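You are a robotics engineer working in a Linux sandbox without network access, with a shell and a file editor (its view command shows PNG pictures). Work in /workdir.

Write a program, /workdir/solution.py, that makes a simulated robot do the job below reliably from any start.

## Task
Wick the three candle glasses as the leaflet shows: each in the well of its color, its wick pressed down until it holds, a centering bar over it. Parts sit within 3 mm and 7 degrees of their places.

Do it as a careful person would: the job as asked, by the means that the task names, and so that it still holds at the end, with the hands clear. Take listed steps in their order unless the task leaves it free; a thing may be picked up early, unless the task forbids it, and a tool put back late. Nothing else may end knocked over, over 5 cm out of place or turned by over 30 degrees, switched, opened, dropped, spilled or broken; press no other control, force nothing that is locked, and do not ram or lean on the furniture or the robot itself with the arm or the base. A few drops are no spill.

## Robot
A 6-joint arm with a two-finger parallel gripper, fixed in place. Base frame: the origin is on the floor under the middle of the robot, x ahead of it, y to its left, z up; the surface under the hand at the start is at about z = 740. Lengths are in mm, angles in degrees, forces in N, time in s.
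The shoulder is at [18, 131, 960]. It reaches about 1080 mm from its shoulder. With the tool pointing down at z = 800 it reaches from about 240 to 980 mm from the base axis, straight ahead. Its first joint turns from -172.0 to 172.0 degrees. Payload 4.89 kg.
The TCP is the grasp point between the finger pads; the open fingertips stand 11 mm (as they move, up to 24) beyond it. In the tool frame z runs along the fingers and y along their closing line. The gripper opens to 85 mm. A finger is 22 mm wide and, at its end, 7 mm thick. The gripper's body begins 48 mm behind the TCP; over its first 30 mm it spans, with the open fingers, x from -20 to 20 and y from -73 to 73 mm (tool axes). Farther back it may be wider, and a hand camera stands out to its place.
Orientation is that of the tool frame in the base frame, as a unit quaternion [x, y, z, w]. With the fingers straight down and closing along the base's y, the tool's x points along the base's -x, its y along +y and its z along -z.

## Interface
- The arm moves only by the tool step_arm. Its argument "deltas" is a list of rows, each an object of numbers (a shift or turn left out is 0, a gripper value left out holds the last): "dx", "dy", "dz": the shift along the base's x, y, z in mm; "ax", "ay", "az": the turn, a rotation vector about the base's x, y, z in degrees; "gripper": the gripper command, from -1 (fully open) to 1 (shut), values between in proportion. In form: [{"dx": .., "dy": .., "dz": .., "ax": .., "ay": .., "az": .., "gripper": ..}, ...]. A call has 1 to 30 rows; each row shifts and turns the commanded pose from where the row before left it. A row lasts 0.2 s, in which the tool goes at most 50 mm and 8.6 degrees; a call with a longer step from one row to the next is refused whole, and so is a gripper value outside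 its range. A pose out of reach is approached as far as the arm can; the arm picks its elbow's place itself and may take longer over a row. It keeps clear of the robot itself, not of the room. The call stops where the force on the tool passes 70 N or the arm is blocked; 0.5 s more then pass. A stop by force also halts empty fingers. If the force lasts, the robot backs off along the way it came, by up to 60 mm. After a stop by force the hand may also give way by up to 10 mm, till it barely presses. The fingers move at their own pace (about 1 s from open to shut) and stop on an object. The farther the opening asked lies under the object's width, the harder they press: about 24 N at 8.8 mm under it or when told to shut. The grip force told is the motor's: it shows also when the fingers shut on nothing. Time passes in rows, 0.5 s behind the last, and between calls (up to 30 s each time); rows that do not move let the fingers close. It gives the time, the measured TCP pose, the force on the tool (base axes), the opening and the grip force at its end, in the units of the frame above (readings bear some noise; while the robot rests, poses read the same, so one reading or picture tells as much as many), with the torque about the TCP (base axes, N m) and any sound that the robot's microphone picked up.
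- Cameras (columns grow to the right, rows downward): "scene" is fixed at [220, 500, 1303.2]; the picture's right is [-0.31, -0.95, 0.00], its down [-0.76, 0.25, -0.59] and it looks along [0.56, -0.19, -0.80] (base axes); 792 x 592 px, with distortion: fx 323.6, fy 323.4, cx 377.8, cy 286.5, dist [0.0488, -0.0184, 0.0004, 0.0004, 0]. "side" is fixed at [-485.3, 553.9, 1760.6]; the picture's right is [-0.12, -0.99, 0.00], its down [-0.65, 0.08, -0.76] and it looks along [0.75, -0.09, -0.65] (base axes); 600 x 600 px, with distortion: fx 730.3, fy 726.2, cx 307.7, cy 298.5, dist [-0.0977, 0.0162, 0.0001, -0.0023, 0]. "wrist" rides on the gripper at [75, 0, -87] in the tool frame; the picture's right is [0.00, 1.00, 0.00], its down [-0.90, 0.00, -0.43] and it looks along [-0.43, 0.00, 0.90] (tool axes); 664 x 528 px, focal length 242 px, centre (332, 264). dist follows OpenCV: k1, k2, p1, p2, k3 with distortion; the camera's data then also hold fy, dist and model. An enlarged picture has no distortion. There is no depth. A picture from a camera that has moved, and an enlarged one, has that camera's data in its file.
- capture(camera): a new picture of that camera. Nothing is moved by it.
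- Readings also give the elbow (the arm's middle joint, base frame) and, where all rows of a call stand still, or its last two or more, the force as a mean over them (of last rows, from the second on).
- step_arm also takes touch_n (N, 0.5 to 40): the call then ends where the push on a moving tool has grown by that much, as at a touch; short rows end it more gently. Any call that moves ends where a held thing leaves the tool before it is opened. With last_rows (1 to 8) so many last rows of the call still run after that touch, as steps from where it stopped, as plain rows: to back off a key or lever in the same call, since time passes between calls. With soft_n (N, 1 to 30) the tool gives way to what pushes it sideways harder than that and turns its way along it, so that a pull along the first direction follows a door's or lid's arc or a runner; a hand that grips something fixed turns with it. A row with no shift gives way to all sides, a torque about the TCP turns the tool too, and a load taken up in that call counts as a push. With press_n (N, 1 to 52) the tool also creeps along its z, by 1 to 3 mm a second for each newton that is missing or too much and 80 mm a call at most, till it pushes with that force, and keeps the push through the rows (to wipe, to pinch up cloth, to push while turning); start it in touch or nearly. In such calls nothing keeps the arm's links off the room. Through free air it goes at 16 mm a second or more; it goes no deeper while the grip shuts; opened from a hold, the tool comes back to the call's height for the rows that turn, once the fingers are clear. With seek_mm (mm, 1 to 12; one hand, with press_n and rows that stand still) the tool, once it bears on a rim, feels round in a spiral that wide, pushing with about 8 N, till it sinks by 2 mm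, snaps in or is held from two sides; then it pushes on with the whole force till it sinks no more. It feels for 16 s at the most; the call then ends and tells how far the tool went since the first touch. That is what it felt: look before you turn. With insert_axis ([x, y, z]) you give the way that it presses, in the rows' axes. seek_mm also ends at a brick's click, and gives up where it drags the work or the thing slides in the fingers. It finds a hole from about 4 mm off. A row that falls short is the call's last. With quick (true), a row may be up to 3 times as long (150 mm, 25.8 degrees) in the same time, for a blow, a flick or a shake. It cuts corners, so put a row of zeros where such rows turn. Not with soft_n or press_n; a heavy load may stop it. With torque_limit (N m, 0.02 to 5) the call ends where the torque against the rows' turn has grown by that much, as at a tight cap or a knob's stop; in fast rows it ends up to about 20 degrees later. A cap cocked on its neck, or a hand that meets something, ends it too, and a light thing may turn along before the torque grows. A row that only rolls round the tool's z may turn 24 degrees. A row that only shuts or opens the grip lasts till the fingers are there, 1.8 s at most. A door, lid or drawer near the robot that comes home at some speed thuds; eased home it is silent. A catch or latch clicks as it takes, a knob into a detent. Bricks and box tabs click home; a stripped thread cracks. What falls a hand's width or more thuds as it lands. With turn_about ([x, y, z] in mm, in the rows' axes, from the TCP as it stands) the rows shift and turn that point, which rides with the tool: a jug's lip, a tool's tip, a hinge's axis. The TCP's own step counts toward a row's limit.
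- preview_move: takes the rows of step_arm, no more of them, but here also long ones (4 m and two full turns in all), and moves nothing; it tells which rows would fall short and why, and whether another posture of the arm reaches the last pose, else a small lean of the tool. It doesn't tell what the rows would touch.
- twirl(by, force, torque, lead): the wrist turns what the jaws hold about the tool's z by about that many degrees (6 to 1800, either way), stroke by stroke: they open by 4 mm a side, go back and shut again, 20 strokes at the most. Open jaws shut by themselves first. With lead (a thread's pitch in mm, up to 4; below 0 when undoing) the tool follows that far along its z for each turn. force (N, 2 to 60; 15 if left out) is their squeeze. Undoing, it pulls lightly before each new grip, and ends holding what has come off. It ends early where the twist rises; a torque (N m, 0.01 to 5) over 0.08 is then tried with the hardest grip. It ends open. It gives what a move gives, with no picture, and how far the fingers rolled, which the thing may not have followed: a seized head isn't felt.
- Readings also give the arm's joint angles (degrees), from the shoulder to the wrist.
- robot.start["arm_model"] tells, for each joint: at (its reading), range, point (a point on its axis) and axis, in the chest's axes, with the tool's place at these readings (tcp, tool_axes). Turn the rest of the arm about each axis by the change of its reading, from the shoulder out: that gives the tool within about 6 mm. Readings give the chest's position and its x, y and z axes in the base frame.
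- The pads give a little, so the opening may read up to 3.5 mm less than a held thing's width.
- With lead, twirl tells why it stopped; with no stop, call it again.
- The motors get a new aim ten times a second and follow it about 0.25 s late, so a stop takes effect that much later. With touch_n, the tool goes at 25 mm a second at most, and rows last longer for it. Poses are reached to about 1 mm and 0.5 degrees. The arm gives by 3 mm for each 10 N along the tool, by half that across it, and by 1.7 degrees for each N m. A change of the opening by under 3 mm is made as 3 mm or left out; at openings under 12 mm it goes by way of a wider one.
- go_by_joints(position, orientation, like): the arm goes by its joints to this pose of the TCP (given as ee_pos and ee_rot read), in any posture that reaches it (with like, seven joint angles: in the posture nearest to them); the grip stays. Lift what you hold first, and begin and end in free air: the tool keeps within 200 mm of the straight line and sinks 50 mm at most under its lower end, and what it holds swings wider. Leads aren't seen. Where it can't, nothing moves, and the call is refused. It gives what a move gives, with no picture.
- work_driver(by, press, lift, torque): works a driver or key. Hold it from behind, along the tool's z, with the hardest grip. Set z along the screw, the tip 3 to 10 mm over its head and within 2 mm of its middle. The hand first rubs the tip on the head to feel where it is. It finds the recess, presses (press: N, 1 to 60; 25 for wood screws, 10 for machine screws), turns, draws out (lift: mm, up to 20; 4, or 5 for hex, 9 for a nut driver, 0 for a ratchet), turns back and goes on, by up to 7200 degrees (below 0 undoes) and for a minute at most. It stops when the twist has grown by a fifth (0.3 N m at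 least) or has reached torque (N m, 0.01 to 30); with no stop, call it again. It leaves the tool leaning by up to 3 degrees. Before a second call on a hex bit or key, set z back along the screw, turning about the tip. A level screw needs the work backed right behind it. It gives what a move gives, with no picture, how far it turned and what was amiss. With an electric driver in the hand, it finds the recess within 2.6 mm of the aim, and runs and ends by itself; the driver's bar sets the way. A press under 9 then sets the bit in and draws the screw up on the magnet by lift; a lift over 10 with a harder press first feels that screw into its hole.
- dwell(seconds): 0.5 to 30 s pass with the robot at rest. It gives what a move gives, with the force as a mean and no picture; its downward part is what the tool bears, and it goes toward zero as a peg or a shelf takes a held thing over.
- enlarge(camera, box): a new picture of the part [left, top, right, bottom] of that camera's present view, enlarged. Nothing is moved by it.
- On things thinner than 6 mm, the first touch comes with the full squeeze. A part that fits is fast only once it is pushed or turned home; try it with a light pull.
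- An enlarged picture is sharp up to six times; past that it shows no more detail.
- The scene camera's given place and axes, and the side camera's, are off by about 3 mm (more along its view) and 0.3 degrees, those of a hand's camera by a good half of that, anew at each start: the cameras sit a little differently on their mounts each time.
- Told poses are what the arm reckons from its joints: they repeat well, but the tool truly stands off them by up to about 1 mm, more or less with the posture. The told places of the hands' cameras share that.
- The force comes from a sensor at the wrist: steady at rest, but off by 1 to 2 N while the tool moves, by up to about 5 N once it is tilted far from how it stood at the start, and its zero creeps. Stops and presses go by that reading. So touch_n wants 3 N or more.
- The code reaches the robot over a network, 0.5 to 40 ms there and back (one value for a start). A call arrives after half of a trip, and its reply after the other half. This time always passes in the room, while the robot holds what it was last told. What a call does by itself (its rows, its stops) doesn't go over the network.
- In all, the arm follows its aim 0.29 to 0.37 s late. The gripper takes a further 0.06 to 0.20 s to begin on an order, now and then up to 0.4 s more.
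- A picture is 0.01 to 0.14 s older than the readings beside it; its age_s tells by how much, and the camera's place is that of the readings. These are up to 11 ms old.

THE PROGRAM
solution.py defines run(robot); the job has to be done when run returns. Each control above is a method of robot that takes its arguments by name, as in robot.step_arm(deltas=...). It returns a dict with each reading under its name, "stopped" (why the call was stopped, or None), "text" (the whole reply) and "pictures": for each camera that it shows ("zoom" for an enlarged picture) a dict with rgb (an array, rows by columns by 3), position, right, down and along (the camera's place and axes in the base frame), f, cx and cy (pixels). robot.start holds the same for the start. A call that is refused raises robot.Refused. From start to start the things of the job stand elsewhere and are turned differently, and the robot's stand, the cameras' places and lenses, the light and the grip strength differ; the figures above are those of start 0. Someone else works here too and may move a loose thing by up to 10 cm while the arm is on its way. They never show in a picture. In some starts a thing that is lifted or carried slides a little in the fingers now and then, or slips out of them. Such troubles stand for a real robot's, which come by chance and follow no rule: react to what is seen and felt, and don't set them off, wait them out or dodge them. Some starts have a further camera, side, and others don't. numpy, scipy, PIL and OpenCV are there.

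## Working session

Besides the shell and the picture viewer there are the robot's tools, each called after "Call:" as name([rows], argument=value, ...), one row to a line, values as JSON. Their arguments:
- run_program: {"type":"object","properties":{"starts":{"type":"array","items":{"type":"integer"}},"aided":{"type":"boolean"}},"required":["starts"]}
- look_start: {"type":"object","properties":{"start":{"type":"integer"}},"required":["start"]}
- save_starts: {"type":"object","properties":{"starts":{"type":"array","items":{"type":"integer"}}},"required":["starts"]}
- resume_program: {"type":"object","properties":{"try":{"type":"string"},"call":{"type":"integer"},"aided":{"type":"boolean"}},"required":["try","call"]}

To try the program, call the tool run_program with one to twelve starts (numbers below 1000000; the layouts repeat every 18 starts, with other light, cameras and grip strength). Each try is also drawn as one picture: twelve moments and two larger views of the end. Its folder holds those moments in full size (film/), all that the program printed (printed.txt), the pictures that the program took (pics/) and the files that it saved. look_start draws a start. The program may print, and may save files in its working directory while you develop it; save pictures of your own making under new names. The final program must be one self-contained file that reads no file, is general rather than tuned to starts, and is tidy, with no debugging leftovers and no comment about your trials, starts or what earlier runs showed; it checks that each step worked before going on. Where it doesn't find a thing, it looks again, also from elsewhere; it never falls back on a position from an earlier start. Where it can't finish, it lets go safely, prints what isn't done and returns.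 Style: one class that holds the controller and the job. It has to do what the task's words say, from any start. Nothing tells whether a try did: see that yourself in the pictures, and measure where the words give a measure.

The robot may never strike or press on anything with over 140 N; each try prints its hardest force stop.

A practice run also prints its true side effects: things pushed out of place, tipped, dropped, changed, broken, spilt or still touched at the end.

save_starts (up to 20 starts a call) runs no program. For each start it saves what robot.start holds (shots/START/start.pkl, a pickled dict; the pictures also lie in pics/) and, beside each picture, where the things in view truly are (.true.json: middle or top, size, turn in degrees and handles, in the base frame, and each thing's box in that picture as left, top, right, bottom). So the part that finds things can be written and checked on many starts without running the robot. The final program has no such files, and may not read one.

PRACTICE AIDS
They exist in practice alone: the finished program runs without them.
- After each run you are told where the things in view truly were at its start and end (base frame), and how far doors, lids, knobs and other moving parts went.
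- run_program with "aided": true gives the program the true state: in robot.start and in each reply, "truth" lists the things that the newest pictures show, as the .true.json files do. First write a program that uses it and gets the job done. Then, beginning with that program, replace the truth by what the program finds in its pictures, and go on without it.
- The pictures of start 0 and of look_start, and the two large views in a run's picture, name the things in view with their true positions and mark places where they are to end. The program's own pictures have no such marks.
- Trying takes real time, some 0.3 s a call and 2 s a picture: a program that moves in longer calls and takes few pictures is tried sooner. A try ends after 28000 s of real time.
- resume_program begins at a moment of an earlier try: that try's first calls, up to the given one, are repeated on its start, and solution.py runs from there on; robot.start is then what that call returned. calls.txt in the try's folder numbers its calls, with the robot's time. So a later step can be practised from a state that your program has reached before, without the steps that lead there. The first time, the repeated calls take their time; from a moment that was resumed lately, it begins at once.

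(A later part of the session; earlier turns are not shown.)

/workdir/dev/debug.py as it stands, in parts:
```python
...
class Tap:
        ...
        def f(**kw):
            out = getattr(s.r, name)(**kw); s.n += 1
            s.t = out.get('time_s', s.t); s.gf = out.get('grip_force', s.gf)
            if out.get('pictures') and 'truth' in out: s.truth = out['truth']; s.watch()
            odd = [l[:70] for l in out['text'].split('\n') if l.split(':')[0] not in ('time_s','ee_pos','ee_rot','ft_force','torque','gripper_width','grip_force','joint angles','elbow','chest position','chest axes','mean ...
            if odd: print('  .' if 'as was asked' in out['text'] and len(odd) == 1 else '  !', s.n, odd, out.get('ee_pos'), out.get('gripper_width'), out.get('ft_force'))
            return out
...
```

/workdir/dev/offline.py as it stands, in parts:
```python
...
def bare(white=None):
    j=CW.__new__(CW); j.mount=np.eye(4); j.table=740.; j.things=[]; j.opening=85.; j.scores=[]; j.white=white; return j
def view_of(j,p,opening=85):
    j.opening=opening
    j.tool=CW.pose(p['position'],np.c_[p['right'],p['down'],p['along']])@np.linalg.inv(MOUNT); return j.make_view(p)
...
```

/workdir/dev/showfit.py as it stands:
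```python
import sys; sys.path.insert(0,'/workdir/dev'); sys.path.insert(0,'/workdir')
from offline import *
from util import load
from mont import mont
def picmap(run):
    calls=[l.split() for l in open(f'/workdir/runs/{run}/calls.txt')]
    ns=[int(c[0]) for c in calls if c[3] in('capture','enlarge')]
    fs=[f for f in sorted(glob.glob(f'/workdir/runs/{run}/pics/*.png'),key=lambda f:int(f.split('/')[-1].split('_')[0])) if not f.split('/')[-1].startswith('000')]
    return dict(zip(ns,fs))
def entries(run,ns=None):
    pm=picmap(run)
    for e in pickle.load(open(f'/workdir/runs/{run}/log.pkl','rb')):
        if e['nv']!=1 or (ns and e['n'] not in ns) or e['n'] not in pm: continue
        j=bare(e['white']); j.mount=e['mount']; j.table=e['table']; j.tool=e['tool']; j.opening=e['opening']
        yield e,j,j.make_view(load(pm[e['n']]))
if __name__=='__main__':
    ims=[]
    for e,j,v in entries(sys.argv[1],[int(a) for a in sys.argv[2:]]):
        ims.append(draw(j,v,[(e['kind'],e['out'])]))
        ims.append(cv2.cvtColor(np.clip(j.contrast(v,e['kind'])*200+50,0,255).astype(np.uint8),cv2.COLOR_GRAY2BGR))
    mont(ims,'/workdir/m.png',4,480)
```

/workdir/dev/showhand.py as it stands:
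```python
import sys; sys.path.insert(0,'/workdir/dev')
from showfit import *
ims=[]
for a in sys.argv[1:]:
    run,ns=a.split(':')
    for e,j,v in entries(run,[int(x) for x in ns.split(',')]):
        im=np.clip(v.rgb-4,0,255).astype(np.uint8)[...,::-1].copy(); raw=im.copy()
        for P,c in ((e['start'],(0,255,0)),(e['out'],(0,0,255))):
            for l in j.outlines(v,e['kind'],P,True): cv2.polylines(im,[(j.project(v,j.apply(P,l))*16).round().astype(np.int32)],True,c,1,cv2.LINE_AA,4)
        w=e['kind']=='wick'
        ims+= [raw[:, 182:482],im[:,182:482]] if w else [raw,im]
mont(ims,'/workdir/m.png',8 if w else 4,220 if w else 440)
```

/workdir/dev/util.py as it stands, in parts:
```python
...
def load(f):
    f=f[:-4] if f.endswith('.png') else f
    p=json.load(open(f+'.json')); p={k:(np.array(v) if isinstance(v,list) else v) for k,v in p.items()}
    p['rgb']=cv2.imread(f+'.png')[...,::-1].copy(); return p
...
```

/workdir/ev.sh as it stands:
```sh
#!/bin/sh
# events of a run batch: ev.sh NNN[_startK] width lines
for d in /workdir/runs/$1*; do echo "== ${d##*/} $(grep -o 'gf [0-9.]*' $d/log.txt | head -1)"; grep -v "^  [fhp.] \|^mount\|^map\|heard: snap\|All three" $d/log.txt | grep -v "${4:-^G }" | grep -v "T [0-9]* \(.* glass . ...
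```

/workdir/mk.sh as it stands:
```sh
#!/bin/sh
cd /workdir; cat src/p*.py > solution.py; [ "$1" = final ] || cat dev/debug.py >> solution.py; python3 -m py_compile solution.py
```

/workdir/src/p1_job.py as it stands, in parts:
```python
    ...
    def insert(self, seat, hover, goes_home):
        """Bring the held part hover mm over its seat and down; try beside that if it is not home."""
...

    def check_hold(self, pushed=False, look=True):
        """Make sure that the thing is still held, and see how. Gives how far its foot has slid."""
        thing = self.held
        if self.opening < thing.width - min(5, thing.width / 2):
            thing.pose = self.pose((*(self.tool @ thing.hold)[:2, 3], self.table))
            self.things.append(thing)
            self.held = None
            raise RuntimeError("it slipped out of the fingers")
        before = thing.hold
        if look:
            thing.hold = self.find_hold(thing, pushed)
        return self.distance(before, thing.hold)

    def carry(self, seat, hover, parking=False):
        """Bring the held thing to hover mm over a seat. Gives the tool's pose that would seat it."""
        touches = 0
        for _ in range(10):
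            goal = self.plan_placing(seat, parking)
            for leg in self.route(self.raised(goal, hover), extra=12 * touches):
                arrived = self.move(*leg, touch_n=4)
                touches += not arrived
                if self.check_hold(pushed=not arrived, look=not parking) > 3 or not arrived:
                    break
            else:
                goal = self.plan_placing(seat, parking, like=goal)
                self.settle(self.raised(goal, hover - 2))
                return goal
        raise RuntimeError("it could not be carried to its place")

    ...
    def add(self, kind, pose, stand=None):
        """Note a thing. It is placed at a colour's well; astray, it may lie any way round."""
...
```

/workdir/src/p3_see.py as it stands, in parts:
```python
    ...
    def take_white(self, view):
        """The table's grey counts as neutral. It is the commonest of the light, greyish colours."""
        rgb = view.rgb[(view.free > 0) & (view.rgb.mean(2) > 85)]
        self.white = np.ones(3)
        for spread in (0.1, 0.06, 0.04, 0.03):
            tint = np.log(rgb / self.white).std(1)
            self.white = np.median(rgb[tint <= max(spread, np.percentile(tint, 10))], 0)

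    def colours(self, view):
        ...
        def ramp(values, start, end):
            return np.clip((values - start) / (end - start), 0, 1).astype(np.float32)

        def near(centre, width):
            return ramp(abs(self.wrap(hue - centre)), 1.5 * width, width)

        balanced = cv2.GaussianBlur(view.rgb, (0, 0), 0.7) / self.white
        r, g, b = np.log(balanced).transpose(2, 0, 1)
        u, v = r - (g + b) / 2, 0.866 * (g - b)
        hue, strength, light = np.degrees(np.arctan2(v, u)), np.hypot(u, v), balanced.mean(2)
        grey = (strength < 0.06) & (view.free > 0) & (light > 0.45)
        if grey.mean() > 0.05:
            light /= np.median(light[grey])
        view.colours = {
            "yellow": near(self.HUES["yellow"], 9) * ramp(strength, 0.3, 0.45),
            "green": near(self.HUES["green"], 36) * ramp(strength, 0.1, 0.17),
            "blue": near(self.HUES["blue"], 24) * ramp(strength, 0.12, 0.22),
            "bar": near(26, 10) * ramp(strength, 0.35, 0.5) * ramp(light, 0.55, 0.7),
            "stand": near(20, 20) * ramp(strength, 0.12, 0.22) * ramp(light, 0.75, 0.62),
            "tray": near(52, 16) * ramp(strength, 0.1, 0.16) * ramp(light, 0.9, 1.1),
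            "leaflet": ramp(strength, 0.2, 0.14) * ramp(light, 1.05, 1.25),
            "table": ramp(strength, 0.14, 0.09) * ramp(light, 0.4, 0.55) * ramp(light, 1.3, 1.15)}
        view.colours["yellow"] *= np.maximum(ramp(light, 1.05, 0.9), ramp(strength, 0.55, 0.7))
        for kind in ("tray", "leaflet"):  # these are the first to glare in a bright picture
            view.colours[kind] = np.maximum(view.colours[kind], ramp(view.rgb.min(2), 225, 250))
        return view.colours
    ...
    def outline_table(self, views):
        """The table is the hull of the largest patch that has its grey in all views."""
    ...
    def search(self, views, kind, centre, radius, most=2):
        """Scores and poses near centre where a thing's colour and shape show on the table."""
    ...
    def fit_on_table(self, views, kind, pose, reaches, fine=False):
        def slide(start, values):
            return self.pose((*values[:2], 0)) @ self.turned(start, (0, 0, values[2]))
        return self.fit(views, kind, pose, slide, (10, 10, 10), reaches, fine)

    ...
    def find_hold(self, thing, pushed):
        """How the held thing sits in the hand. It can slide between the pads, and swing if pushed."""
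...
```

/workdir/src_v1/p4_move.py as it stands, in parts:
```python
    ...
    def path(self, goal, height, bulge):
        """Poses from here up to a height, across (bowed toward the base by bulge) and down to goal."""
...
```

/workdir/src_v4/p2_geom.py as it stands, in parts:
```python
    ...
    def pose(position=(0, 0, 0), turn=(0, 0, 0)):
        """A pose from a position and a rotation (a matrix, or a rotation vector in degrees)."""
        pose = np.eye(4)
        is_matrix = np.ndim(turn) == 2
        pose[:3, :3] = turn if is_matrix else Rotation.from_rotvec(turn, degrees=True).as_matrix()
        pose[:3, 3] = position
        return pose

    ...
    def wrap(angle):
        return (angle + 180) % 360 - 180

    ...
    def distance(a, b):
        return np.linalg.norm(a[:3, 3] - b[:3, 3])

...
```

```bash
cd /workdir && grep -h " 32[0-9] bar" runs/031_start204/log.txt | cut -c1-150; python3 - <<'EOF'
p='/workdir/src/p3_see.py'
s=open(p).read()
s=s.replace('''        view.colours = {
            "yellow"''','''        faded = ramp(view.rgb[..., 0], 240, 255) * ramp(strength, 0.9, 0.8)  # red is clipped
        view.colours = {
            "yellow"''')
s=s.replace('''"bar": near(26, 10) * ramp(strength''','''"bar": near(26 + 10 * faded, 10 + 6 * faded) * ramp(strength''')
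s=s.replace('''            return ramp(abs(self.wrap(hue - centre)), 1.5 * width, width)''','''            return ramp(abs(self.wrap(hue - centre)) / width, 1.5, 1)''')
open(p,'w').write(s)
EOF
cat > dev/t_map.py <<'EOF'
import sys; sys.path.insert(0,'/workdir/dev')
from showfit import *
for run in sys.argv[1:]:
  for d in sorted(glob.glob('/workdir/runs/'+run+'*')):
    L=pickle.load(open(d+'/log.pkl','rb')); e=[e for e in L if e['dof']==10]
    if not e: continue
    e=e[0]
    fs=[f for f in sorted(glob.glob(d+'/pics/*.png')) if 'scene' not in f and 'side' not in f]
    k=[i for i,f in enumerate(fs) if 'zoom' in f][0]
    j=bare(); j.table_outline=None
    j.take_white(view_of(j,load(fs[0])))
    V=[view_of(j,load(f)) for f in fs[k-3:k]]
    j.tray=j.add('tray',e['out']); j.outline_table(V)
    print(d[-8:],j.white[1])
    for kind in ('leaflet','stand','bar','yellow'):
        S=j.search(V,kind,e['out'],600,5 if kind=='bar' else 3)
        F=[j.fit_on_table(V,kind,p,(16,10,6,3) if kind=='leaflet' else (10,6,3,2)) for _,p in S]
        print('   ',kind,' '.join('%.2f/%.2f%s'%(s[0],f[1],f[0][:2,3].round().astype(int)) for s,f in zip(S,F)))
EOF
python3 dev/t_map.py 031_start109 031_start364 031_start345
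```

```text
  h 320 bar t 563 q 0.94 at [411. 553. 821.] moved [0.1 0.2 0. ] 0.2 deg est-true [-2.5  1.5 -2.2] tilt 0 yaw 125.0 w 18.0 gf 28.3
  h 322 bar t 566 q 0.93 at [428. 568. 821.] moved [-0.2 -0.3 -0.2] 0.1 deg est-true [-3.1  1.1 -2.2] tilt 0 yaw 130.0 w 18.0 gf 27.7
  h 324 bar t 570 q 0.92 at [428. 568. 871.] moved [0.2 0.2 0.4] 0.1 deg est-true [-3.1  1.9 -2.5] tilt 0 yaw 130.0 w 18.0 gf 28.0
  h 326 bar t 574 q 0.94 at [442. 588. 870.] moved [ 0.2  0.2 -0.3] 0.2 deg est-true [-3.5  1.9 -1.9] tilt 0 yaw 135.0 w 18.0 gf 27.9
  h 328 bar t 576 q 0.91 at [442. 588. 872.] moved [-0.3 -0.3  0.4] 0.1 deg est-true [-3.5  1.7 -1.5] tilt 0 yaw 135.0 w 18.0 gf 28.2
start109 258.0
    leaflet 0.77/0.53[704 651] 0.66/0.02[1053  232] 0.62/0.34[642 713]
    stand 0.83/0.59[815 343] 0.36/0.43[ 550 1114] 0.30/0.35[ 601 1063]
    bar 0.98/0.47[452 482] 0.92/0.61[604 289] 0.91/0.99[725 516] 0.30/0.40[839 301]
    yellow 0.70/0.79[335 740]
start364 220.0
    leaflet 0.87/0.44[513 688] 0.55/0.16[557 735] 0.48/0.23[ 427 1027]
    stand 0.87/0.47[560 332] 0.62/0.26[508 407]
    bar 0.97/0.66[243 365] 0.89/0.59[321 422] 0.88/0.87[739 508]
    yellow 0.62/0.34[420 656]
start345 120.0
    leaflet 0.93/0.56[637 466] 0.71/0.36[982 972] 0.67/0.33[1022  926]
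    stand 0.84/0.68[684 238] 0.55/0.22[607 296]
    bar 0.98/0.90[402 206] 0.96/0.89[630 156] 0.94/0.84[472 329]
    yellow 0.68/0.41[401 641]
```

```bash
cd /workdir && grep -A22 "^G 30[0-9]\|^G 29[0-9].*bar" runs/031_start204/log.txt | cut -c1-150 | head -30; rm -f m.png; python3 dev/showhand.py 031_start204:312,324 031_start350:403,425
```

```text
G 305 t 536.9 bar [356.7 539.  739.1] lean 10 roll -69 open 32
  f 307 bar 3 q 1.00 [356.4 538.3 739.1] moved [-0. -0.  0.] est-true [-1.6  0.3 -0.9] tilt 0 yaw 112.0
  h 314 bar t 552 q 0.87 at [355. 539. 768.] moved [-1.3  1.1 -0.9] 0.5 deg est-true [-2.   1.4 -1.8] tilt 0 yaw 112.0 w 18.0 gf 28.2
  h 316 bar t 556 q 0.93 at [379. 541. 769.] moved [-0.2  0.3 -0.1] 0.0 deg est-true [-2.6  1.7 -1.7] tilt 0 yaw 117.0 w 18.0 gf 27.4
  h 318 bar t 559 q 0.93 at [402. 546. 775.] moved [-0.2  0.3 -0.4] 0.0 deg est-true [-2.3  1.4 -2.2] tilt 0 yaw 122.0 w 18.0 gf 27.8
  h 320 bar t 563 q 0.94 at [411. 553. 821.] moved [0.1 0.2 0. ] 0.2 deg est-true [-2.5  1.5 -2.2] tilt 0 yaw 125.0 w 18.0 gf 28.3
  h 322 bar t 566 q 0.93 at [428. 568. 821.] moved [-0.2 -0.3 -0.2] 0.1 deg est-true [-3.1  1.1 -2.2] tilt 0 yaw 130.0 w 18.0 gf 27.7
  h 324 bar t 570 q 0.92 at [428. 568. 871.] moved [0.2 0.2 0.4] 0.1 deg est-true [-3.1  1.9 -2.5] tilt 0 yaw 130.0 w 18.0 gf 28.0
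  h 326 bar t 574 q 0.94 at [442. 588. 870.] moved [ 0.2  0.2 -0.3] 0.2 deg est-true [-3.5  1.9 -1.9] tilt 0 yaw 135.0 w 18.0 gf 27.9
  h 328 bar t 576 q 0.91 at [442. 588. 872.] moved [-0.3 -0.3  0.4] 0.1 deg est-true [-3.5  1.7 -1.5] tilt 0 yaw 135.0 w 18.0 gf 28.2
  . 331 ['stopped in row 12: the force on the tool changed by as much as was ask'] [470.6, 561.8, 838.6] 18.0 [0.7, 1.0, -0.8]
  p 333 off [-0.   0.5  4.6] F [-0.4 -0.4  6.6] calls 4 []
    T 337 centering bar [446.0, 586.0, 817.0] tilt 0 yaw 135.0
  f 337 bar 4 q 0.96 [444.4 586.6 809. ] moved [ 1.1 -0.7 -0.1] est-true [-1.6  0.6 -1. ] tilt 0 yaw 135.0
G 340 t 600.6 bar [382.4 353.2 739.1] lean 0 roll 44 open 32
  f 342 bar 3 q 1.00 [382.7 352.8 739.1] moved [-1.8  0.4  0. ] est-true [-1.3  0.8 -0.9] tilt 0 yaw -13.0
  h 349 bar t 615 q 0.94 at [383. 353. 768.] moved [ 0.9  0.1 -0.8] 0.1 deg est-true [-0.8  0.5 -2.2] tilt 0 yaw -13.0 w 18.0 gf 27.7
  h 351 bar t 619 q 0.92 at [402. 376. 769.] moved [-0.5  0.2 -0.1] 0.1 deg est-true [-0.9  0.3 -2.2] tilt 0 yaw -17.0 w 18.0 gf 27.4
  h 353 bar t 623 q 0.92 at [421. 399. 769.] moved [ 0.1 -0.3  0.2] 0.1 deg est-true [-1.1  0.1 -1.7] tilt 0 yaw -22.0 w 18.0 gf 27.8
  h 355 bar t 626 q 0.91 at [439. 423. 769.] moved [-0.4  0.3  0. ] 0.0 deg est-true [-0.9  0.5 -2. ] tilt 0 yaw -27.0 w 18.0 gf 27.8
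  h 357 bar t 630 q 0.93 at [458. 446. 769.] moved [ 0.2 -0.2  0.2] 0.0 deg est-true [-1.   0.7 -1.6] tilt 0 yaw -31.0 w 18.0 gf 27.5
  h 359 bar t 633 q 0.92 at [458. 445. 797.] moved [ 0.2 -0.1 -0.4] 0.0 deg est-true [-0.9  0.4 -2.1] tilt 0 yaw -31.0 w 18.0 gf 27.7
  h 361 bar t 636 q 0.93 at [476. 469. 797.] moved [-0.2  0.1  0.3] 0.3 deg est-true [-0.5  0.3 -2. ] tilt 0 yaw -36.0 w 18.0 gf 27.3
```

View /workdir/m.png

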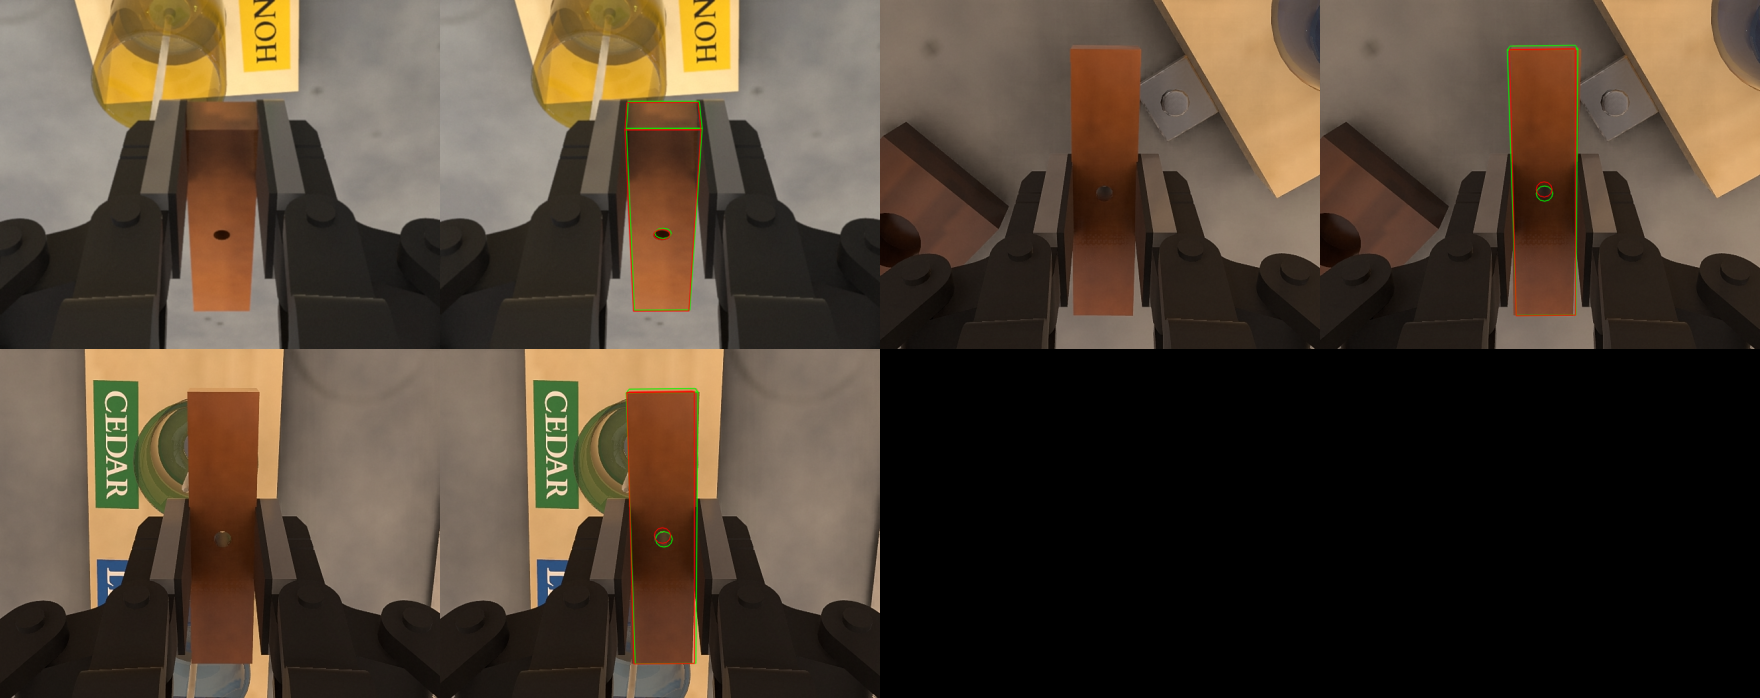

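```bash
cd /workdir && python3 - <<'EOF'
p='/workdir/src/p1_job.py'
s=open(p).read()
old=s[s.index('    def check_hold(self'):s.index('    def carry(self')]
new='''    def check_hold(self, pushed=False, look=True):
        """Make sure that the thing is still held, and see how. True if it has slid in the fingers."""
        thing = self.held
        if self.opening < thing.width - min(5, thing.width / 2):
            thing.pose = self.pose((*(self.tool @ thing.hold)[:2, 3], self.table))
            self.things.append(thing)
            self.held = None
            raise RuntimeError("it slipped out of the fingers")
        hold = self.find_hold(thing, pushed) if look else thing.hold
        slid = self.distance(hold, thing.hold) > 3
        if slid or pushed:
            thing.hold = hold
        return slid

'''
s=s.replace(old,new)
s=s.replace("look=not parking) > 3 or not arrived:","look=not parking) or not arrived:")
open(p,'w').write(s)
EOF
./mk.sh
```

```text
(no output)
```

Call:
run_program(starts=[109,400,401,402,403,404,405,406,407,408,409,410], aided=true)

```text
start 109: the program ran to its end; ended at 786 s after 448 calls; force stops 0; side effects: none; picture: runs/033_start109/film.png
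truly, at the start (base frame, mm): yellow candle glass middle [337.0, 737.0, 773.0], turned -48.0 degrees; green candle glass middle [401.0, 848.0, 773.0], turned -152.0 degrees; blue candle glass middle [581.0, 634.0, 773.0], turned 145.0 degrees; centering bar middle [604.0, 287.0, 747.0], turned 135.0 degrees; centering bar middle [453.0, 479.0, 747.0], turned 109.0 degrees; centering bar middle [726.0, 513.0, 747.0], turned 150.0 degrees; candle wick middle [775.0, 382.0, 801.0], turned -45.0 degrees; candle wick middle [817.0, 340.0, 801.0], turned -45.0 degrees; candle wick middle [860.0, 298.0, 801.0], turned -45.0 degrees
truly, at the end (base frame, mm): yellow candle glass middle [480.0, 623.0, 781.0], turned -30.0 degrees; green candle glass middle [551.0, 552.0, 781.0], turned -120.0 degrees; blue candle glass middle [622.0, 481.0, 781.0], turned 152.0 degrees; centering bar middle [623.0, 481.0, 817.0], turned 135.0 degrees; centering bar middle [481.0, 623.0, 817.0], turned 135.0 degrees; centering bar middle [551.0, 552.0, 817.0], turned 136.0 degrees; candle wick middle [480.0, 623.0, 810.0], turned -20.0 degrees; candle wick middle [551.0, 552.0, 810.0], turned -33.0 degrees; candle wick middle [622.0, 481.0, 810.0], turned -37.0 degrees; wicking leaflet middle [771.0, 714.0, 873.0], turned -45.0 degrees; wick stand middle [817.0, 341.0, 749.0], turned -45.0 degrees
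cpu 147 All three glasses are wicked.

start 400: the program ran to its end; ended at 742 s after 416 calls; force stops 0; side effects: none; picture: runs/033_start400/film.png
truly, at the start (base frame, mm): yellow candle glass middle [417.0, 653.0, 773.0], turned -169.0 degrees; green candle glass middle [342.0, 718.0, 773.0], turned 130.0 degrees; blue candle glass middle [169.0, 653.0, 773.0], turned 171.0 degrees; centering bar middle [320.0, 419.0, 747.0], turned -154.0 degrees; centering bar middle [242.0, 363.0, 747.0], turned 118.0 degrees; centering bar middle [737.0, 505.0, 747.0], turned 112.0 degrees; candle wick middle [527.0, 381.0, 801.0], turned -56.0 degrees; candle wick middle [561.0, 331.0, 801.0], turned -56.0 degrees; candle wick middle [595.0, 281.0, 801.0], turned -56.0 degrees
truly, at the end (base frame, mm): yellow candle glass middle [339.0, 622.0, 781.0], turned -167.0 degrees; green candle glass middle [411.0, 551.0, 781.0], turned 158.0 degrees; blue candle glass middle [481.0, 480.0, 781.0], turned 177.0 degrees; centering bar middle [339.0, 622.0, 817.0], turned 135.0 degrees; centering bar middle [411.0, 552.0, 817.0], turned 134.0 degrees; centering bar middle [481.0, 481.0, 817.0], turned 135.0 degrees; candle wick middle [339.0, 622.0, 810.0], turned -9.0 degrees; candle wick middle [411.0, 551.0, 810.0], turned -24.0 degrees; candle wick middle [481.0, 480.0, 810.0], turned -34.0 degrees; wick stand middle [561.0, 331.0, 749.0], turned -56.0 degrees; wicking leaflet middle [573.0, 755.0, 873.0], turned -43.0 degrees
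cpu 138 All three glasses are wicked.

start 401: the program ran to its end; ended at 862 s after 460 calls; force stops 0; side effects: none; picture: runs/033_start401/film.png
truly, at the start (base frame, mm): yellow candle glass middle [579.0, 656.0, 773.0], turned -130.0 degrees; green candle glass middle [394.0, 732.0, 773.0], turned -101.0 degrees; blue candle glass middle [349.0, 604.0, 773.0], turned 98.0 degrees; centering bar middle [423.0, 420.0, 747.0], turned 43.0 degrees; centering bar middle [545.0, 283.0, 747.0], turned -48.0 degrees; centering bar middle [701.0, 252.0, 747.0], turned 81.0 degrees; candle wick middle [765.0, 395.0, 801.0], turned -35.0 degrees; candle wick middle [814.0, 361.0, 801.0], turned -35.0 degrees; candle wick middle [863.0, 326.0, 801.0], turned -35.0 degrees
truly, at the end (base frame, mm): yellow candle glass middle [481.0, 622.0, 781.0], turned -129.0 degrees; green candle glass middle [552.0, 552.0, 781.0], turned -86.0 degrees; blue candle glass middle [623.0, 481.0, 781.0], turned 86.0 degrees; centering bar middle [481.0, 621.0, 817.0], turned -45.0 degrees; centering bar middle [552.0, 552.0, 817.0], turned -45.0 degrees; centering bar middle [622.0, 481.0, 817.0], turned 135.0 degrees; candle wick middle [481.0, 622.0, 810.0], turned -22.0 degrees; candle wick middle [552.0, 552.0, 810.0], turned -28.0 degrees; candle wick middle [623.0, 481.0, 810.0], turned -25.0 degrees; wicking leaflet middle [730.0, 725.0, 873.0], turned -42.0 degrees; wick stand middle [814.0, 361.0, 749.0], turned -35.0 degrees
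cpu 152 All three glasses are wicked.

start 402: the program ran to its end; ended at 735 s after 411 calls; force stops 0; side effects: none; picture: runs/033_start402/film.png
truly, at the start (base frame, mm): yellow candle glass middle [298.0, 901.0, 773.0], turned 18.0 degrees; green candle glass middle [520.0, 641.0, 773.0], turned -135.0 degrees; blue candle glass middle [382.0, 732.0, 773.0], turned -77.0 degrees; centering bar middle [358.0, 538.0, 747.0], turned 112.0 degrees; centering bar middle [786.0, 314.0, 747.0], turned -20.0 degrees; centering bar middle [384.0, 352.0, 747.0], turned -13.0 degrees; candle wick middle [672.0, 512.0, 801.0], turned -66.0 degrees; candle wick middle [697.0, 457.0, 801.0], turned -66.0 degrees; candle wick middle [721.0, 402.0, 801.0], turned -66.0 degrees
truly, at the end (base frame, mm): yellow candle glass middle [446.0, 587.0, 781.0], turned 37.0 degrees; green candle glass middle [515.0, 517.0, 781.0], turned -161.0 degrees; blue candle glass middle [587.0, 446.0, 781.0], turned -118.0 degrees; centering bar middle [446.0, 586.0, 817.0], turned 135.0 degrees; centering bar middle [587.0, 446.0, 817.0], turned -46.0 degrees; centering bar middle [516.0, 517.0, 817.0], turned -44.0 degrees; candle wick middle [446.0, 587.0, 810.0], turned -64.0 degrees; candle wick middle [515.0, 517.0, 810.0], turned -28.0 degrees; candle wick middle [587.0, 446.0, 810.0], turned -63.0 degrees; wick stand middle [697.0, 457.0, 749.0], turned -66.0 degrees; wicking leaflet middle [699.0, 704.0, 873.0], turned -45.0 degrees
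cpu 139 All three glasses are wicked.

start 403: the program ran to its end; ended at 802 s after 450 calls; force stops 0; side effects: none; picture: runs/033_start403/film.png
truly, at the start (base frame, mm): yellow candle glass middle [311.0, 892.0, 773.0], turned -140.0 degrees; green candle glass middle [364.0, 544.0, 773.0], turned -99.0 degrees; blue candle glass middle [321.0, 638.0, 773.0], turned 53.0 degrees; centering bar middle [401.0, 428.0, 747.0], turned 67.0 degrees; centering bar middle [804.0, 324.0, 747.0], turned 46.0 degrees; centering bar middle [531.0, 398.0, 747.0], turned 143.0 degrees; candle wick middle [788.0, 464.0, 801.0], turned -41.0 degrees; candle wick middle [833.0, 424.0, 801.0], turned -41.0 degrees; candle wick middle [878.0, 385.0, 801.0], turned -41.0 degrees
truly, at the end (base frame, mm): yellow candle glass middle [481.0, 622.0, 781.0], turned -172.0 degrees; green candle glass middle [552.0, 551.0, 781.0], turned -107.0 degrees; blue candle glass middle [622.0, 481.0, 781.0], turned 60.0 degrees; centering bar middle [551.0, 552.0, 817.0], turned 134.0 degrees; centering bar middle [622.0, 480.0, 817.0], turned -45.0 degrees; centering bar middle [480.0, 621.0, 817.0], turned 136.0 degrees; candle wick middle [481.0, 622.0, 810.0], turned -23.0 degrees; candle wick middle [552.0, 551.0, 810.0], turned -30.0 degrees; candle wick middle [622.0, 481.0, 810.0], turned -35.0 degrees; wicking leaflet middle [593.0, 715.0, 873.0], turned -45.0 degrees; wick stand middle [833.0, 424.0, 749.0], turned -41.0 degrees
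cpu 154 All three glasses are wicked.

start 404: the program ran to its end; ended at 779 s after 435 calls; force stops 0; side effects: none; picture: runs/033_start404/film.png
truly, at the start (base frame, mm): yellow candle glass middle [405.0, 483.0, 773.0], turned -23.0 degrees; green candle glass middle [411.0, 658.0, 773.0], turned 51.0 degrees; blue candle glass middle [315.0, 339.0, 773.0], turned -84.0 degrees; centering bar middle [505.0, 381.0, 747.0], turned 18.0 degrees; centering bar middle [954.0, 351.0, 747.0], turned -157.0 degrees; centering bar middle [688.0, 345.0, 747.0], turned -167.0 degrees; candle wick middle [734.0, 278.0, 801.0], turned -31.0 degrees; candle wick middle [786.0, 247.0, 801.0], turned -31.0 degrees; candle wick middle [837.0, 216.0, 801.0], turned -31.0 degrees
truly, at the end (base frame, mm): yellow candle glass middle [481.0, 551.0, 781.0], turned -39.0 degrees; green candle glass middle [552.0, 480.0, 781.0], turned 5.0 degrees; blue candle glass middle [623.0, 410.0, 781.0], turned -113.0 degrees; centering bar middle [481.0, 552.0, 817.0], turned -44.0 degrees; centering bar middle [624.0, 410.0, 817.0], turned 135.0 degrees; centering bar middle [552.0, 481.0, 817.0], turned 135.0 degrees; candle wick middle [481.0, 551.0, 810.0], turned 9.0 degrees; candle wick middle [552.0, 480.0, 810.0], turned 11.0 degrees; candle wick middle [623.0, 410.0, 810.0], turned -9.0 degrees; wicking leaflet middle [780.0, 590.0, 873.0], turned -45.0 degrees; wick stand middle [786.0, 247.0, 749.0], turned -31.0 degrees
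cpu 152 All three glasses are wicked.

start 405: the program ran to its end; ended at 849 s after 486 calls; force stops 0; side effects: none; picture: runs/033_start405/film.png
truly, at the start (base frame, mm): yellow candle glass middle [258.0, 716.0, 773.0], turned -114.0 degrees; green candle glass middle [291.0, 632.0, 773.0], turned 41.0 degrees; blue candle glass middle [482.0, 419.0, 773.0], turned 13.0 degrees; centering bar middle [876.0, 142.0, 747.0], turned 138.0 degrees; centering bar middle [966.0, 158.0, 747.0], turned 58.0 degrees; centering bar middle [729.0, 432.0, 747.0], turned 118.0 degrees; candle wick middle [681.0, 273.0, 801.0], turned -52.0 degrees; candle wick middle [718.0, 226.0, 801.0], turned -52.0 degrees; candle wick middle [755.0, 179.0, 801.0], turned -52.0 degrees
truly, at the end (base frame, mm): yellow candle glass middle [516.0, 516.0, 781.0], turned -151.0 degrees; green candle glass middle [587.0, 446.0, 781.0], turned 8.0 degrees; blue candle glass middle [658.0, 375.0, 781.0], turned 33.0 degrees; centering bar middle [587.0, 446.0, 817.0], turned 135.0 degrees; centering bar middle [658.0, 376.0, 817.0], turned -45.0 degrees; centering bar middle [516.0, 516.0, 817.0], turned 135.0 degrees; candle wick middle [516.0, 516.0, 810.0], turned -30.0 degrees; candle wick middle [587.0, 446.0, 810.0], turned -37.0 degrees; candle wick middle [658.0, 375.0, 810.0], turned -46.0 degrees; wick stand middle [718.0, 226.0, 749.0], turned -52.0 degrees; wicking leaflet middle [743.0, 650.0, 873.0], turned -45.0 degrees
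cpu 166 All three glasses are wicked.

start 406: the program ran to its end; ended at 794 s after 437 calls; force stops 0; side effects: none; picture: runs/033_start406/film.png
truly, at the start (base frame, mm): yellow candle glass middle [516.0, 832.0, 773.0], turned 137.0 degrees; green candle glass middle [372.0, 505.0, 773.0], turned -164.0 degrees; blue candle glass middle [322.0, 806.0, 773.0], turned -110.0 degrees; centering bar middle [489.0, 535.0, 747.0], turned 31.0 degrees; centering bar middle [566.0, 438.0, 747.0], turned -114.0 degrees; centering bar middle [653.0, 350.0, 747.0], turned -35.0 degrees; candle wick middle [714.0, 465.0, 801.0], turned -55.0 degrees; candle wick middle [748.0, 415.0, 801.0], turned -55.0 degrees; candle wick middle [783.0, 366.0, 801.0], turned -55.0 degrees
truly, at the end (base frame, mm): yellow candle glass middle [481.0, 763.0, 781.0], turned 110.0 degrees; green candle glass middle [552.0, 693.0, 781.0], turned -138.0 degrees; blue candle glass middle [623.0, 622.0, 781.0], turned -146.0 degrees; centering bar middle [481.0, 763.0, 817.0], turned -45.0 degrees; centering bar middle [552.0, 693.0, 817.0], turned -45.0 degrees; centering bar middle [622.0, 623.0, 817.0], turned -44.0 degrees; candle wick middle [481.0, 763.0, 810.0], turned -19.0 degrees; candle wick middle [552.0, 693.0, 810.0], turned -23.0 degrees; candle wick middle [623.0, 622.0, 810.0], turned -34.0 degrees; wicking leaflet middle [713.0, 873.0, 873.0], turned -42.0 degrees; wick stand middle [748.0, 415.0, 749.0], turned -55.0 degrees
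cpu 146 All three glasses are wicked.

start 407: the program ran to its end; ended at 1049 s after 552 calls; force stops 0; side effects: none; picture: runs/033_start407/film.png
truly, at the start (base frame, mm): yellow candle glass middle [503.0, 698.0, 773.0], turned -12.0 degrees; green candle glass middle [211.0, 918.0, 773.0], turned 88.0 degrees; blue candle glass middle [292.0, 786.0, 773.0], turned 119.0 degrees; centering bar middle [670.0, 382.0, 747.0], turned -125.0 degrees; centering bar middle [302.0, 510.0, 747.0], turned -151.0 degrees; centering bar middle [494.0, 454.0, 747.0], turned 48.0 degrees; candle wick middle [681.0, 550.0, 801.0], turned -45.0 degrees; candle wick middle [723.0, 507.0, 801.0], turned -45.0 degrees; candle wick middle [765.0, 465.0, 801.0], turned -45.0 degrees
truly, at the end (base frame, mm): yellow candle glass middle [410.0, 693.0, 781.0], turned -14.0 degrees; green candle glass middle [481.0, 622.0, 781.0], turned 92.0 degrees; blue candle glass middle [552.0, 551.0, 781.0], turned 140.0 degrees; centering bar middle [552.0, 552.0, 817.0], turned 135.0 degrees; centering bar middle [482.0, 622.0, 817.0], turned 135.0 degrees; centering bar middle [410.0, 693.0, 817.0], turned 135.0 degrees; candle wick middle [410.0, 693.0, 810.0], turned -21.0 degrees; candle wick middle [481.0, 622.0, 810.0], turned -25.0 degrees; candle wick middle [552.0, 551.0, 810.0], turned -34.0 degrees; wicking leaflet middle [733.0, 726.0, 873.0], turned -40.0 degrees; wick stand middle [723.0, 507.0, 749.0], turned -45.0 degrees
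cpu 187 All three glasses are wicked.

start 408: the program ran to its end; ended at 792 s after 428 calls; force stops 0; side effects: none; picture: runs/033_start408/film.png
truly, at the start (base frame, mm): yellow candle glass middle [419.0, 690.0, 773.0], turned -63.0 degrees; green candle glass middle [298.0, 458.0, 773.0], turned 157.0 degrees; blue candle glass middle [427.0, 322.0, 773.0], turned 78.0 degrees; centering bar middle [643.0, 441.0, 747.0], turned -130.0 degrees; centering bar middle [514.0, 201.0, 747.0], turned -127.0 degrees; centering bar middle [723.0, 364.0, 747.0], turned -150.0 degrees; candle wick middle [716.0, 226.0, 801.0], turned -65.0 degrees; candle wick middle [741.0, 171.0, 801.0], turned -65.0 degrees; candle wick middle [766.0, 117.0, 801.0], turned -65.0 degrees
truly, at the end (base frame, mm): yellow candle glass middle [445.0, 517.0, 781.0], turned -68.0 degrees; green candle glass middle [516.0, 446.0, 781.0], turned 122.0 degrees; blue candle glass middle [587.0, 376.0, 781.0], turned 64.0 degrees; centering bar middle [445.0, 516.0, 817.0], turned -45.0 degrees; centering bar middle [587.0, 377.0, 817.0], turned 136.0 degrees; centering bar middle [515.0, 446.0, 817.0], turned 136.0 degrees; candle wick middle [445.0, 517.0, 810.0], turned -29.0 degrees; candle wick middle [516.0, 446.0, 810.0], turned -39.0 degrees; candle wick middle [587.0, 376.0, 810.0], turned -44.0 degrees; wicking leaflet middle [716.0, 620.0, 873.0], turned -48.0 degrees; wick stand middle [741.0, 171.0, 749.0], turned -65.0 degrees
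cpu 147 All three glasses are wicked.

start 409: the program ran to its end; ended at 792 s after 445 calls; force stops 0; side effects: none; picture: runs/033_start409/film.png
truly, at the start (base frame, mm): yellow candle glass middle [363.0, 363.0, 773.0], turned 145.0 degrees; green candle glass middle [224.0, 557.0, 773.0], turned -165.0 degrees; blue candle glass middle [406.0, 602.0, 773.0], turned 171.0 degrees; centering bar middle [474.0, 243.0, 747.0], turned -63.0 degrees; centering bar middle [718.0, 369.0, 747.0], turned -24.0 degrees; centering bar middle [622.0, 78.0, 747.0], turned 40.0 degrees; candle wick middle [748.0, 211.0, 801.0], turned -30.0 degrees; candle wick middle [799.0, 181.0, 801.0], turned -30.0 degrees; candle wick middle [851.0, 151.0, 801.0], turned -30.0 degrees; wicking leaflet middle [738.0, 588.0, 873.0], turned -45.0 degrees
truly, at the end (base frame, mm): yellow candle glass middle [481.0, 481.0, 781.0], turned 152.0 degrees; green candle glass middle [552.0, 410.0, 781.0], turned 149.0 degrees; blue candle glass middle [622.0, 339.0, 781.0], turned 126.0 degrees; centering bar middle [552.0, 410.0, 817.0], turned -45.0 degrees; centering bar middle [481.0, 482.0, 817.0], turned -45.0 degrees; centering bar middle [623.0, 339.0, 817.0], turned -45.0 degrees; candle wick middle [481.0, 481.0, 810.0], turned 7.0 degrees; candle wick middle [552.0, 410.0, 810.0], turned 0.0 degrees; candle wick middle [622.0, 339.0, 810.0], turned -3.0 degrees; wicking leaflet middle [738.0, 588.0, 873.0], turned -45.0 degrees; wick stand middle [799.0, 181.0, 749.0], turned -30.0 degrees
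cpu 154 All three glasses are wicked.

start 410: the program did not end by itself; ended at 122 s after 58 calls; force stops 0; side effects: votive yellow is still touched; picture: runs/033_start410/film.png
truly, at the start (base frame, mm): yellow candle glass middle [265.0, 511.0, 773.0], turned -169.0 degrees; green candle glass middle [515.0, 616.0, 773.0], turned 174.0 degrees; blue candle glass middle [425.0, 718.0, 773.0], turned -98.0 degrees; centering bar middle [597.0, 331.0, 747.0], turned 120.0 degrees; centering bar middle [613.0, 120.0, 747.0], turned -36.0 degrees; centering bar middle [524.0, 401.0, 747.0], turned 138.0 degrees; candle wick middle [735.0, 455.0, 801.0], turned -62.0 degrees; candle wick middle [763.0, 402.0, 801.0], turned -62.0 degrees; candle wick middle [791.0, 348.0, 801.0], turned -62.0 degrees
truly, at the end (base frame, mm): yellow candle glass middle [384.0, 604.0, 803.0], turned -164.0 degrees; green candle glass middle [515.0, 616.0, 773.0], turned 174.0 degrees; blue candle glass middle [425.0, 718.0, 773.0], turned -98.0 degrees; centering bar middle [597.0, 331.0, 747.0], turned 120.0 degrees; centering bar middle [613.0, 120.0, 747.0], turned -36.0 degrees; centering bar middle [524.0, 401.0, 747.0], turned 138.0 degrees; candle wick middle [735.0, 455.0, 801.0], turned -62.0 degrees; candle wick middle [763.0, 402.0, 801.0], turned -62.0 degrees; candle wick middle [791.0, 348.0, 801.0], turned -62.0 degrees; wicking leaflet middle [668.0, 734.0, 873.0], turned -46.0 degrees; wick stand middle [763.0, 402.0, 749.0], turned -62.0 degrees
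```

```bash
cd /workdir; ls -d runs/03* | tail -3; ./ev.sh $(ls -d runs/0* | tail -1 | cut -c6-8) 150 12
```

```text
runs/033_start408
runs/033_start409
runs/033_start410
== 033_start109 gf 37.7
  ! 70 ['the tool went since the first touch: [0.7, -0.7, -7.9]', 'stopped in row 3: it sank and bears again, or is held from two sides; '] [480.6, 62
  ! 123 ['the tool went since the first touch: [-0.3, -0.8, -7.6]', 'stopped in row 3: it sank and bears again, or is held from two sides; '] [550.5, 
  ! 164 ['the tool went since the first touch: [-0.1, -0.5, -7.7]', 'stopped in row 3: it sank and bears again, or is held from two sides; '] [621.5, 
== 033_start400 gf 23.8
  ! 49 ['the tool went since the first touch: [-0.5, -0.5, -7.5]', 'stopped in row 3: it sank and bears again, or is held from two sides; '] [339.6, 6
  ! 86 ['the tool went since the first touch: [0.5, 0.2, -7.8]', 'stopped in row 3: it sank and bears again, or is held from two sides; '] [411.7, 551
  ! 140 ['the tool went since the first touch: [-0.8, -1.0, -8.1]', 'stopped in row 3: it sank and bears again, or is held from two sides; '] [481.2, 
== 033_start401 gf 33.4
  ! 61 ['the tool went since the first touch: [0.7, 0.0, -7.5]', 'stopped in row 3: it sank and bears again, or is held from two sides; '] [482.3, 622
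blue bar: the fingers did not close on it
    T 404 centering bar [705.0, 343.0, 747.0] tilt 0 yaw 88.0
R 410 bar r 170 q 0.71 mid [705.2 342.9 746. ] tilt 2 est-true [ 0.2 -0.1 -1. ] tilt 0 yaw 88.0
R 417 bar r 70 q 0.93 mid [705.1 342.9 746.1] tilt 0 est-true [ 0.1 -0.1 -0.9] tilt 0 yaw 88.0
  SLID 429 bar t 806 q 0.97 at [705. 343. 765.] moved [ 0.5 -0.3 -4.9] 0.3 deg est-true [ 0.3 -0.3 -0.3] tilt 1 yaw 88.0 w 18.0 gf 33.5
== 033_start402 gf 39.4
  ! 96 ['the tool went since the first touch: [-0.8, 0.1, -7.6]', 'stopped in row 3: it sank and bears again, or is held from two sides; '] [516.1, 51
  ! 149 ['the tool went since the first touch: [0.3, 0.4, -6.7]', 'stopped in row 3: it sank and bears again, or is held from two sides; '] [588.1, 44
  SLID 206 wick t 379 q 0.66 at [696. 457. 750.] moved [ -1.    0.2 -26.2] 0.0 deg est-true [-1.1 -0.5  3.1] tilt 0 yaw -64.0 w 3.1 gf 35.4
  SLID 218 wick t 402 q 0.75 at [577. 522. 815.] moved [ 1.9  1.4 -6.1] 0.0 deg est-true [ 0.9  0.7 -2.8] tilt 0 yaw -56.0 w 3.1 gf 35.2
  SLID 291 bar t 530 q 0.90 at [412. 555. 816.] moved [-2.5  4.1 -4.9] 1.2 deg est-true [-1.6  3.9 -3. ] tilt 3 yaw 125.0 w 17.9 gf 40.6
  SLID 306 bar t 551 q 0.90 at [449. 585. 874.] moved [ 2.3 -1.8  1.5] 1.5 deg est-true [-0.5  2.4 -1.2] tilt 2 yaw 135.0 w 17.9 gf 40.7
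== 033_start403 gf 34.3
    T 26 yellow glass [257.0, 920.0, 773.0] tilt 0 yaw -141.0
yellow glass: it is not where it was
== 033_start404 gf 31.8
  ! 85 ['the tool went since the first touch: [0.1, 0.6, -7.9]', 'stopped in row 3: it sank and bears again, or is held from two sides; '] [552.0, 481
  SLID 101 blue t 195 q 0.89 at [347. 346. 763.] moved [ 0.5 -0.3 -6.6] 0.0 deg est-true [ 1.   0.5 -1.3] tilt 0 yaw -90.0 w 53.0 gf 31.4
== 033_start405 gf 23.3
  ! 70 ['the tool went since the first touch: [-0.4, 0.0, -7.7]', 'stopped in row 3: it sank and bears again, or is held from two sides; '] [516.2, 51
  ! 123 ['the tool went since the first touch: [-0.2, 0.3, -7.7]', 'stopped in row 3: it sank and bears again, or is held from two sides; '] [587.5, 4
  SLID 137 blue t 258 q 0.76 at [479. 419. 739.] moved [ -3.1   0.  -30.2] 0.2 deg est-true [ 0.9  0.3 -1. ] tilt 0 yaw 25.0 w 54.0 gf 21.8
  ! 162 ['the tool went since the first touch: [-1.6, 0.1, -8.4]', 'stopped in row 3: it sank and bears again, or is held from two sides; '] [660.3, 3
== 033_start406 gf 27.7
  ! 48 ['the tool went since the first touch: [0.6, -1.0, -7.4]', 'stopped in row 3: it sank and bears again, or is held from two sides; '] [481.4, 76
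  ! 141 ['the tool went since the first touch: [0.0, 0.3, -7.7]', 'stopped in row 3: it sank and bears again, or is held from two sides; '] [622.4, 62
== 033_start407 gf 26.0
  ! 54 ['the tool went since the first touch: [-0.3, 0.6, -7.9]', 'stopped in row 3: it sank and bears again, or is held from two sides; '] [410.4, 69
  ! 108 ['the tool went since the first touch: [-0.3, 0.8, -7.9]', 'stopped in row 3: it sank and bears again, or is held from two sides; '] [481.6, 6
  ! 165 ['the tool went since the first touch: [0.3, 0.2, -7.8]', 'stopped in row 3: it sank and bears again, or is held from two sides; '] [552.6, 55
  ! 320 ['stopped in row 3: the held thing left the tool; the commanded pose is '] [495.0, 453.4, 799.5] 0.0 [0.0, -0.2, 0.4]
yellow bar: it slipped out of the fingers
    T 324 centering bar [455.0, 475.0, 747.0] tilt 180 yaw 55.0
R 330 bar r 170 q 0.85 mid [455.5 475.3 746. ] tilt 179 est-true [ 0.5  0.3 -1. ] tilt 180 yaw 55.0
R 337 bar r 70 q 0.90 mid [455.5 475.4 746.3] tilt 180 est-true [ 0.5  0.4 -0.7] tilt 180 yaw 55.0
yellow bar: it has to be set down straight and taken anew
    T 370 centering bar [416.0, 350.0, 749.0] tilt 90 yaw 115.0
R 376 bar r 170 q 0.76 mid [416.7 349.6 748.1] tilt 91 est-true [ 0.7 -0.4 -0.9] tilt 90 yaw 115.0
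R 383 bar r 70 q 0.89 mid [416.9 349.7 748.3] tilt 90 est-true [ 0.9 -0.3 -0.7] tilt 90 yaw 115.0
== 033_start408 gf 40.9
  ! 57 ['the tool went since the first touch: [1.3, -1.2, -7.9]', 'stopped in row 3: it sank and bears again, or is held from two sides; '] [445.7, 51
  ! 99 ['the tool went since the first touch: [0.2, -0.5, -7.8]', 'stopped in row 3: it sank and bears again, or is held from two sides; '] [516.1, 44
== 033_start409 gf 23.8
  ! 53 ['the tool went since the first touch: [-0.6, -0.5, -7.9]', 'stopped in row 3: it sank and bears again, or is held from two sides; '] [480.9, 4
== 033_start410 grep: /workdir/runs/033_start410/log.txt: No such file or directory
grep: /workdir/runs/033_start410/log.txt: No such file or directory
```

```bash
cd /workdir; ls -la --time-style=full-iso runs/033_start410 runs/033_start410/pics | tail -22; cat runs/033_start410/printed.txt | tail; tail -8 runs/033_start410/calls.txt; for d in runs/033_*; do echo $d $(stat -c %y $d/calls.txt | cut -c12-19) $(stat -c %y $(ls $d/pics/*.png | head -1) | cut -c12-19); done
```

```text
-rw-r--r-- 1 agent agent    196 1970-01-01 00:00:00.000000000 +0000 037_zoom.json
-rw-r--r-- 1 agent agent 517196 1970-01-01 00:00:00.000000000 +0000 037_zoom.png
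-rw-r--r-- 1 agent agent    194 1970-01-01 00:00:00.000000000 +0000 038_wrist.json
-rw-r--r-- 1 agent agent 480473 1970-01-01 00:00:00.000000000 +0000 038_wrist.png
-rw-r--r-- 1 agent agent    199 1970-01-01 00:00:00.000000000 +0000 041_zoom.json
-rw-r--r-- 1 agent agent 492079 1970-01-01 00:00:00.000000000 +0000 041_zoom.png
-rw-r--r-- 1 agent agent    194 1970-01-01 00:00:00.000000000 +0000 045_wrist.json
-rw-r--r-- 1 agent agent 456974 1970-01-01 00:00:00.000000000 +0000 045_wrist.png
-rw-r--r-- 1 agent agent    195 1970-01-01 00:00:00.000000000 +0000 048_zoom.json
-rw-r--r-- 1 agent agent 491483 1970-01-01 00:00:00.000000000 +0000 048_zoom.png
-rw-r--r-- 1 agent agent    195 1970-01-01 00:00:00.000000000 +0000 060_zoom.json
-rw-r--r-- 1 agent agent 485285 1970-01-01 00:00:00.000000000 +0000 060_zoom.png
-rw-r--r-- 1 agent agent    195 1970-01-01 00:00:00.000000000 +0000 062_zoom.json
-rw-r--r-- 1 agent agent 485792 1970-01-01 00:00:00.000000000 +0000 062_zoom.png
-rw-r--r-- 1 agent agent    195 1970-01-01 00:00:00.000000000 +0000 065_zoom.json
-rw-r--r-- 1 agent agent 510961 1970-01-01 00:00:00.000000000 +0000 065_zoom.png
-rw-r--r-- 1 agent agent    191 1970-01-01 00:00:00.000000000 +0000 067_zoom.json
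-rw-r--r-- 1 agent agent 514976 1970-01-01 00:00:00.000000000 +0000 067_zoom.png
-rw-r--r-- 1 agent agent    195 1970-01-01 00:00:00.000000000 +0000 070_zoom.json
-rw-r--r-- 1 agent agent 508739 1970-01-01 00:00:00.000000000 +0000 070_zoom.png
-rw-r--r-- 1 agent agent    194 1970-01-01 00:00:00.000000000 +0000 072_zoom.json
-rw-r--r-- 1 agent agent 517187 1970-01-01 00:00:00.000000000 +0000 072_zoom.png
51 111.6 s step_arm
52 111.6 s enlarge
53 115.1 s step_arm
54 115.1 s enlarge
55 118.6 s step_arm
56 118.6 s enlarge
57 122.5 s step_arm
58 122.5 s enlarge
runs/033_start109 00:00:00 00:00:00
runs/033_start400 00:00:00 00:00:00
runs/033_start401 00:00:00 00:00:00
runs/033_start402 00:00:00 00:00:00
runs/033_start403 00:00:00 00:00:00
runs/033_start404 00:00:00 00:00:00
runs/033_start405 00:00:00 00:00:00
runs/033_start406 00:00:00 00:00:00
runs/033_start407 00:00:00 00:00:00
runs/033_start408 00:00:00 00:00:00
runs/033_start409 00:00:00 00:00:00
runs/033_start410 00:00:00 00:00:00
```

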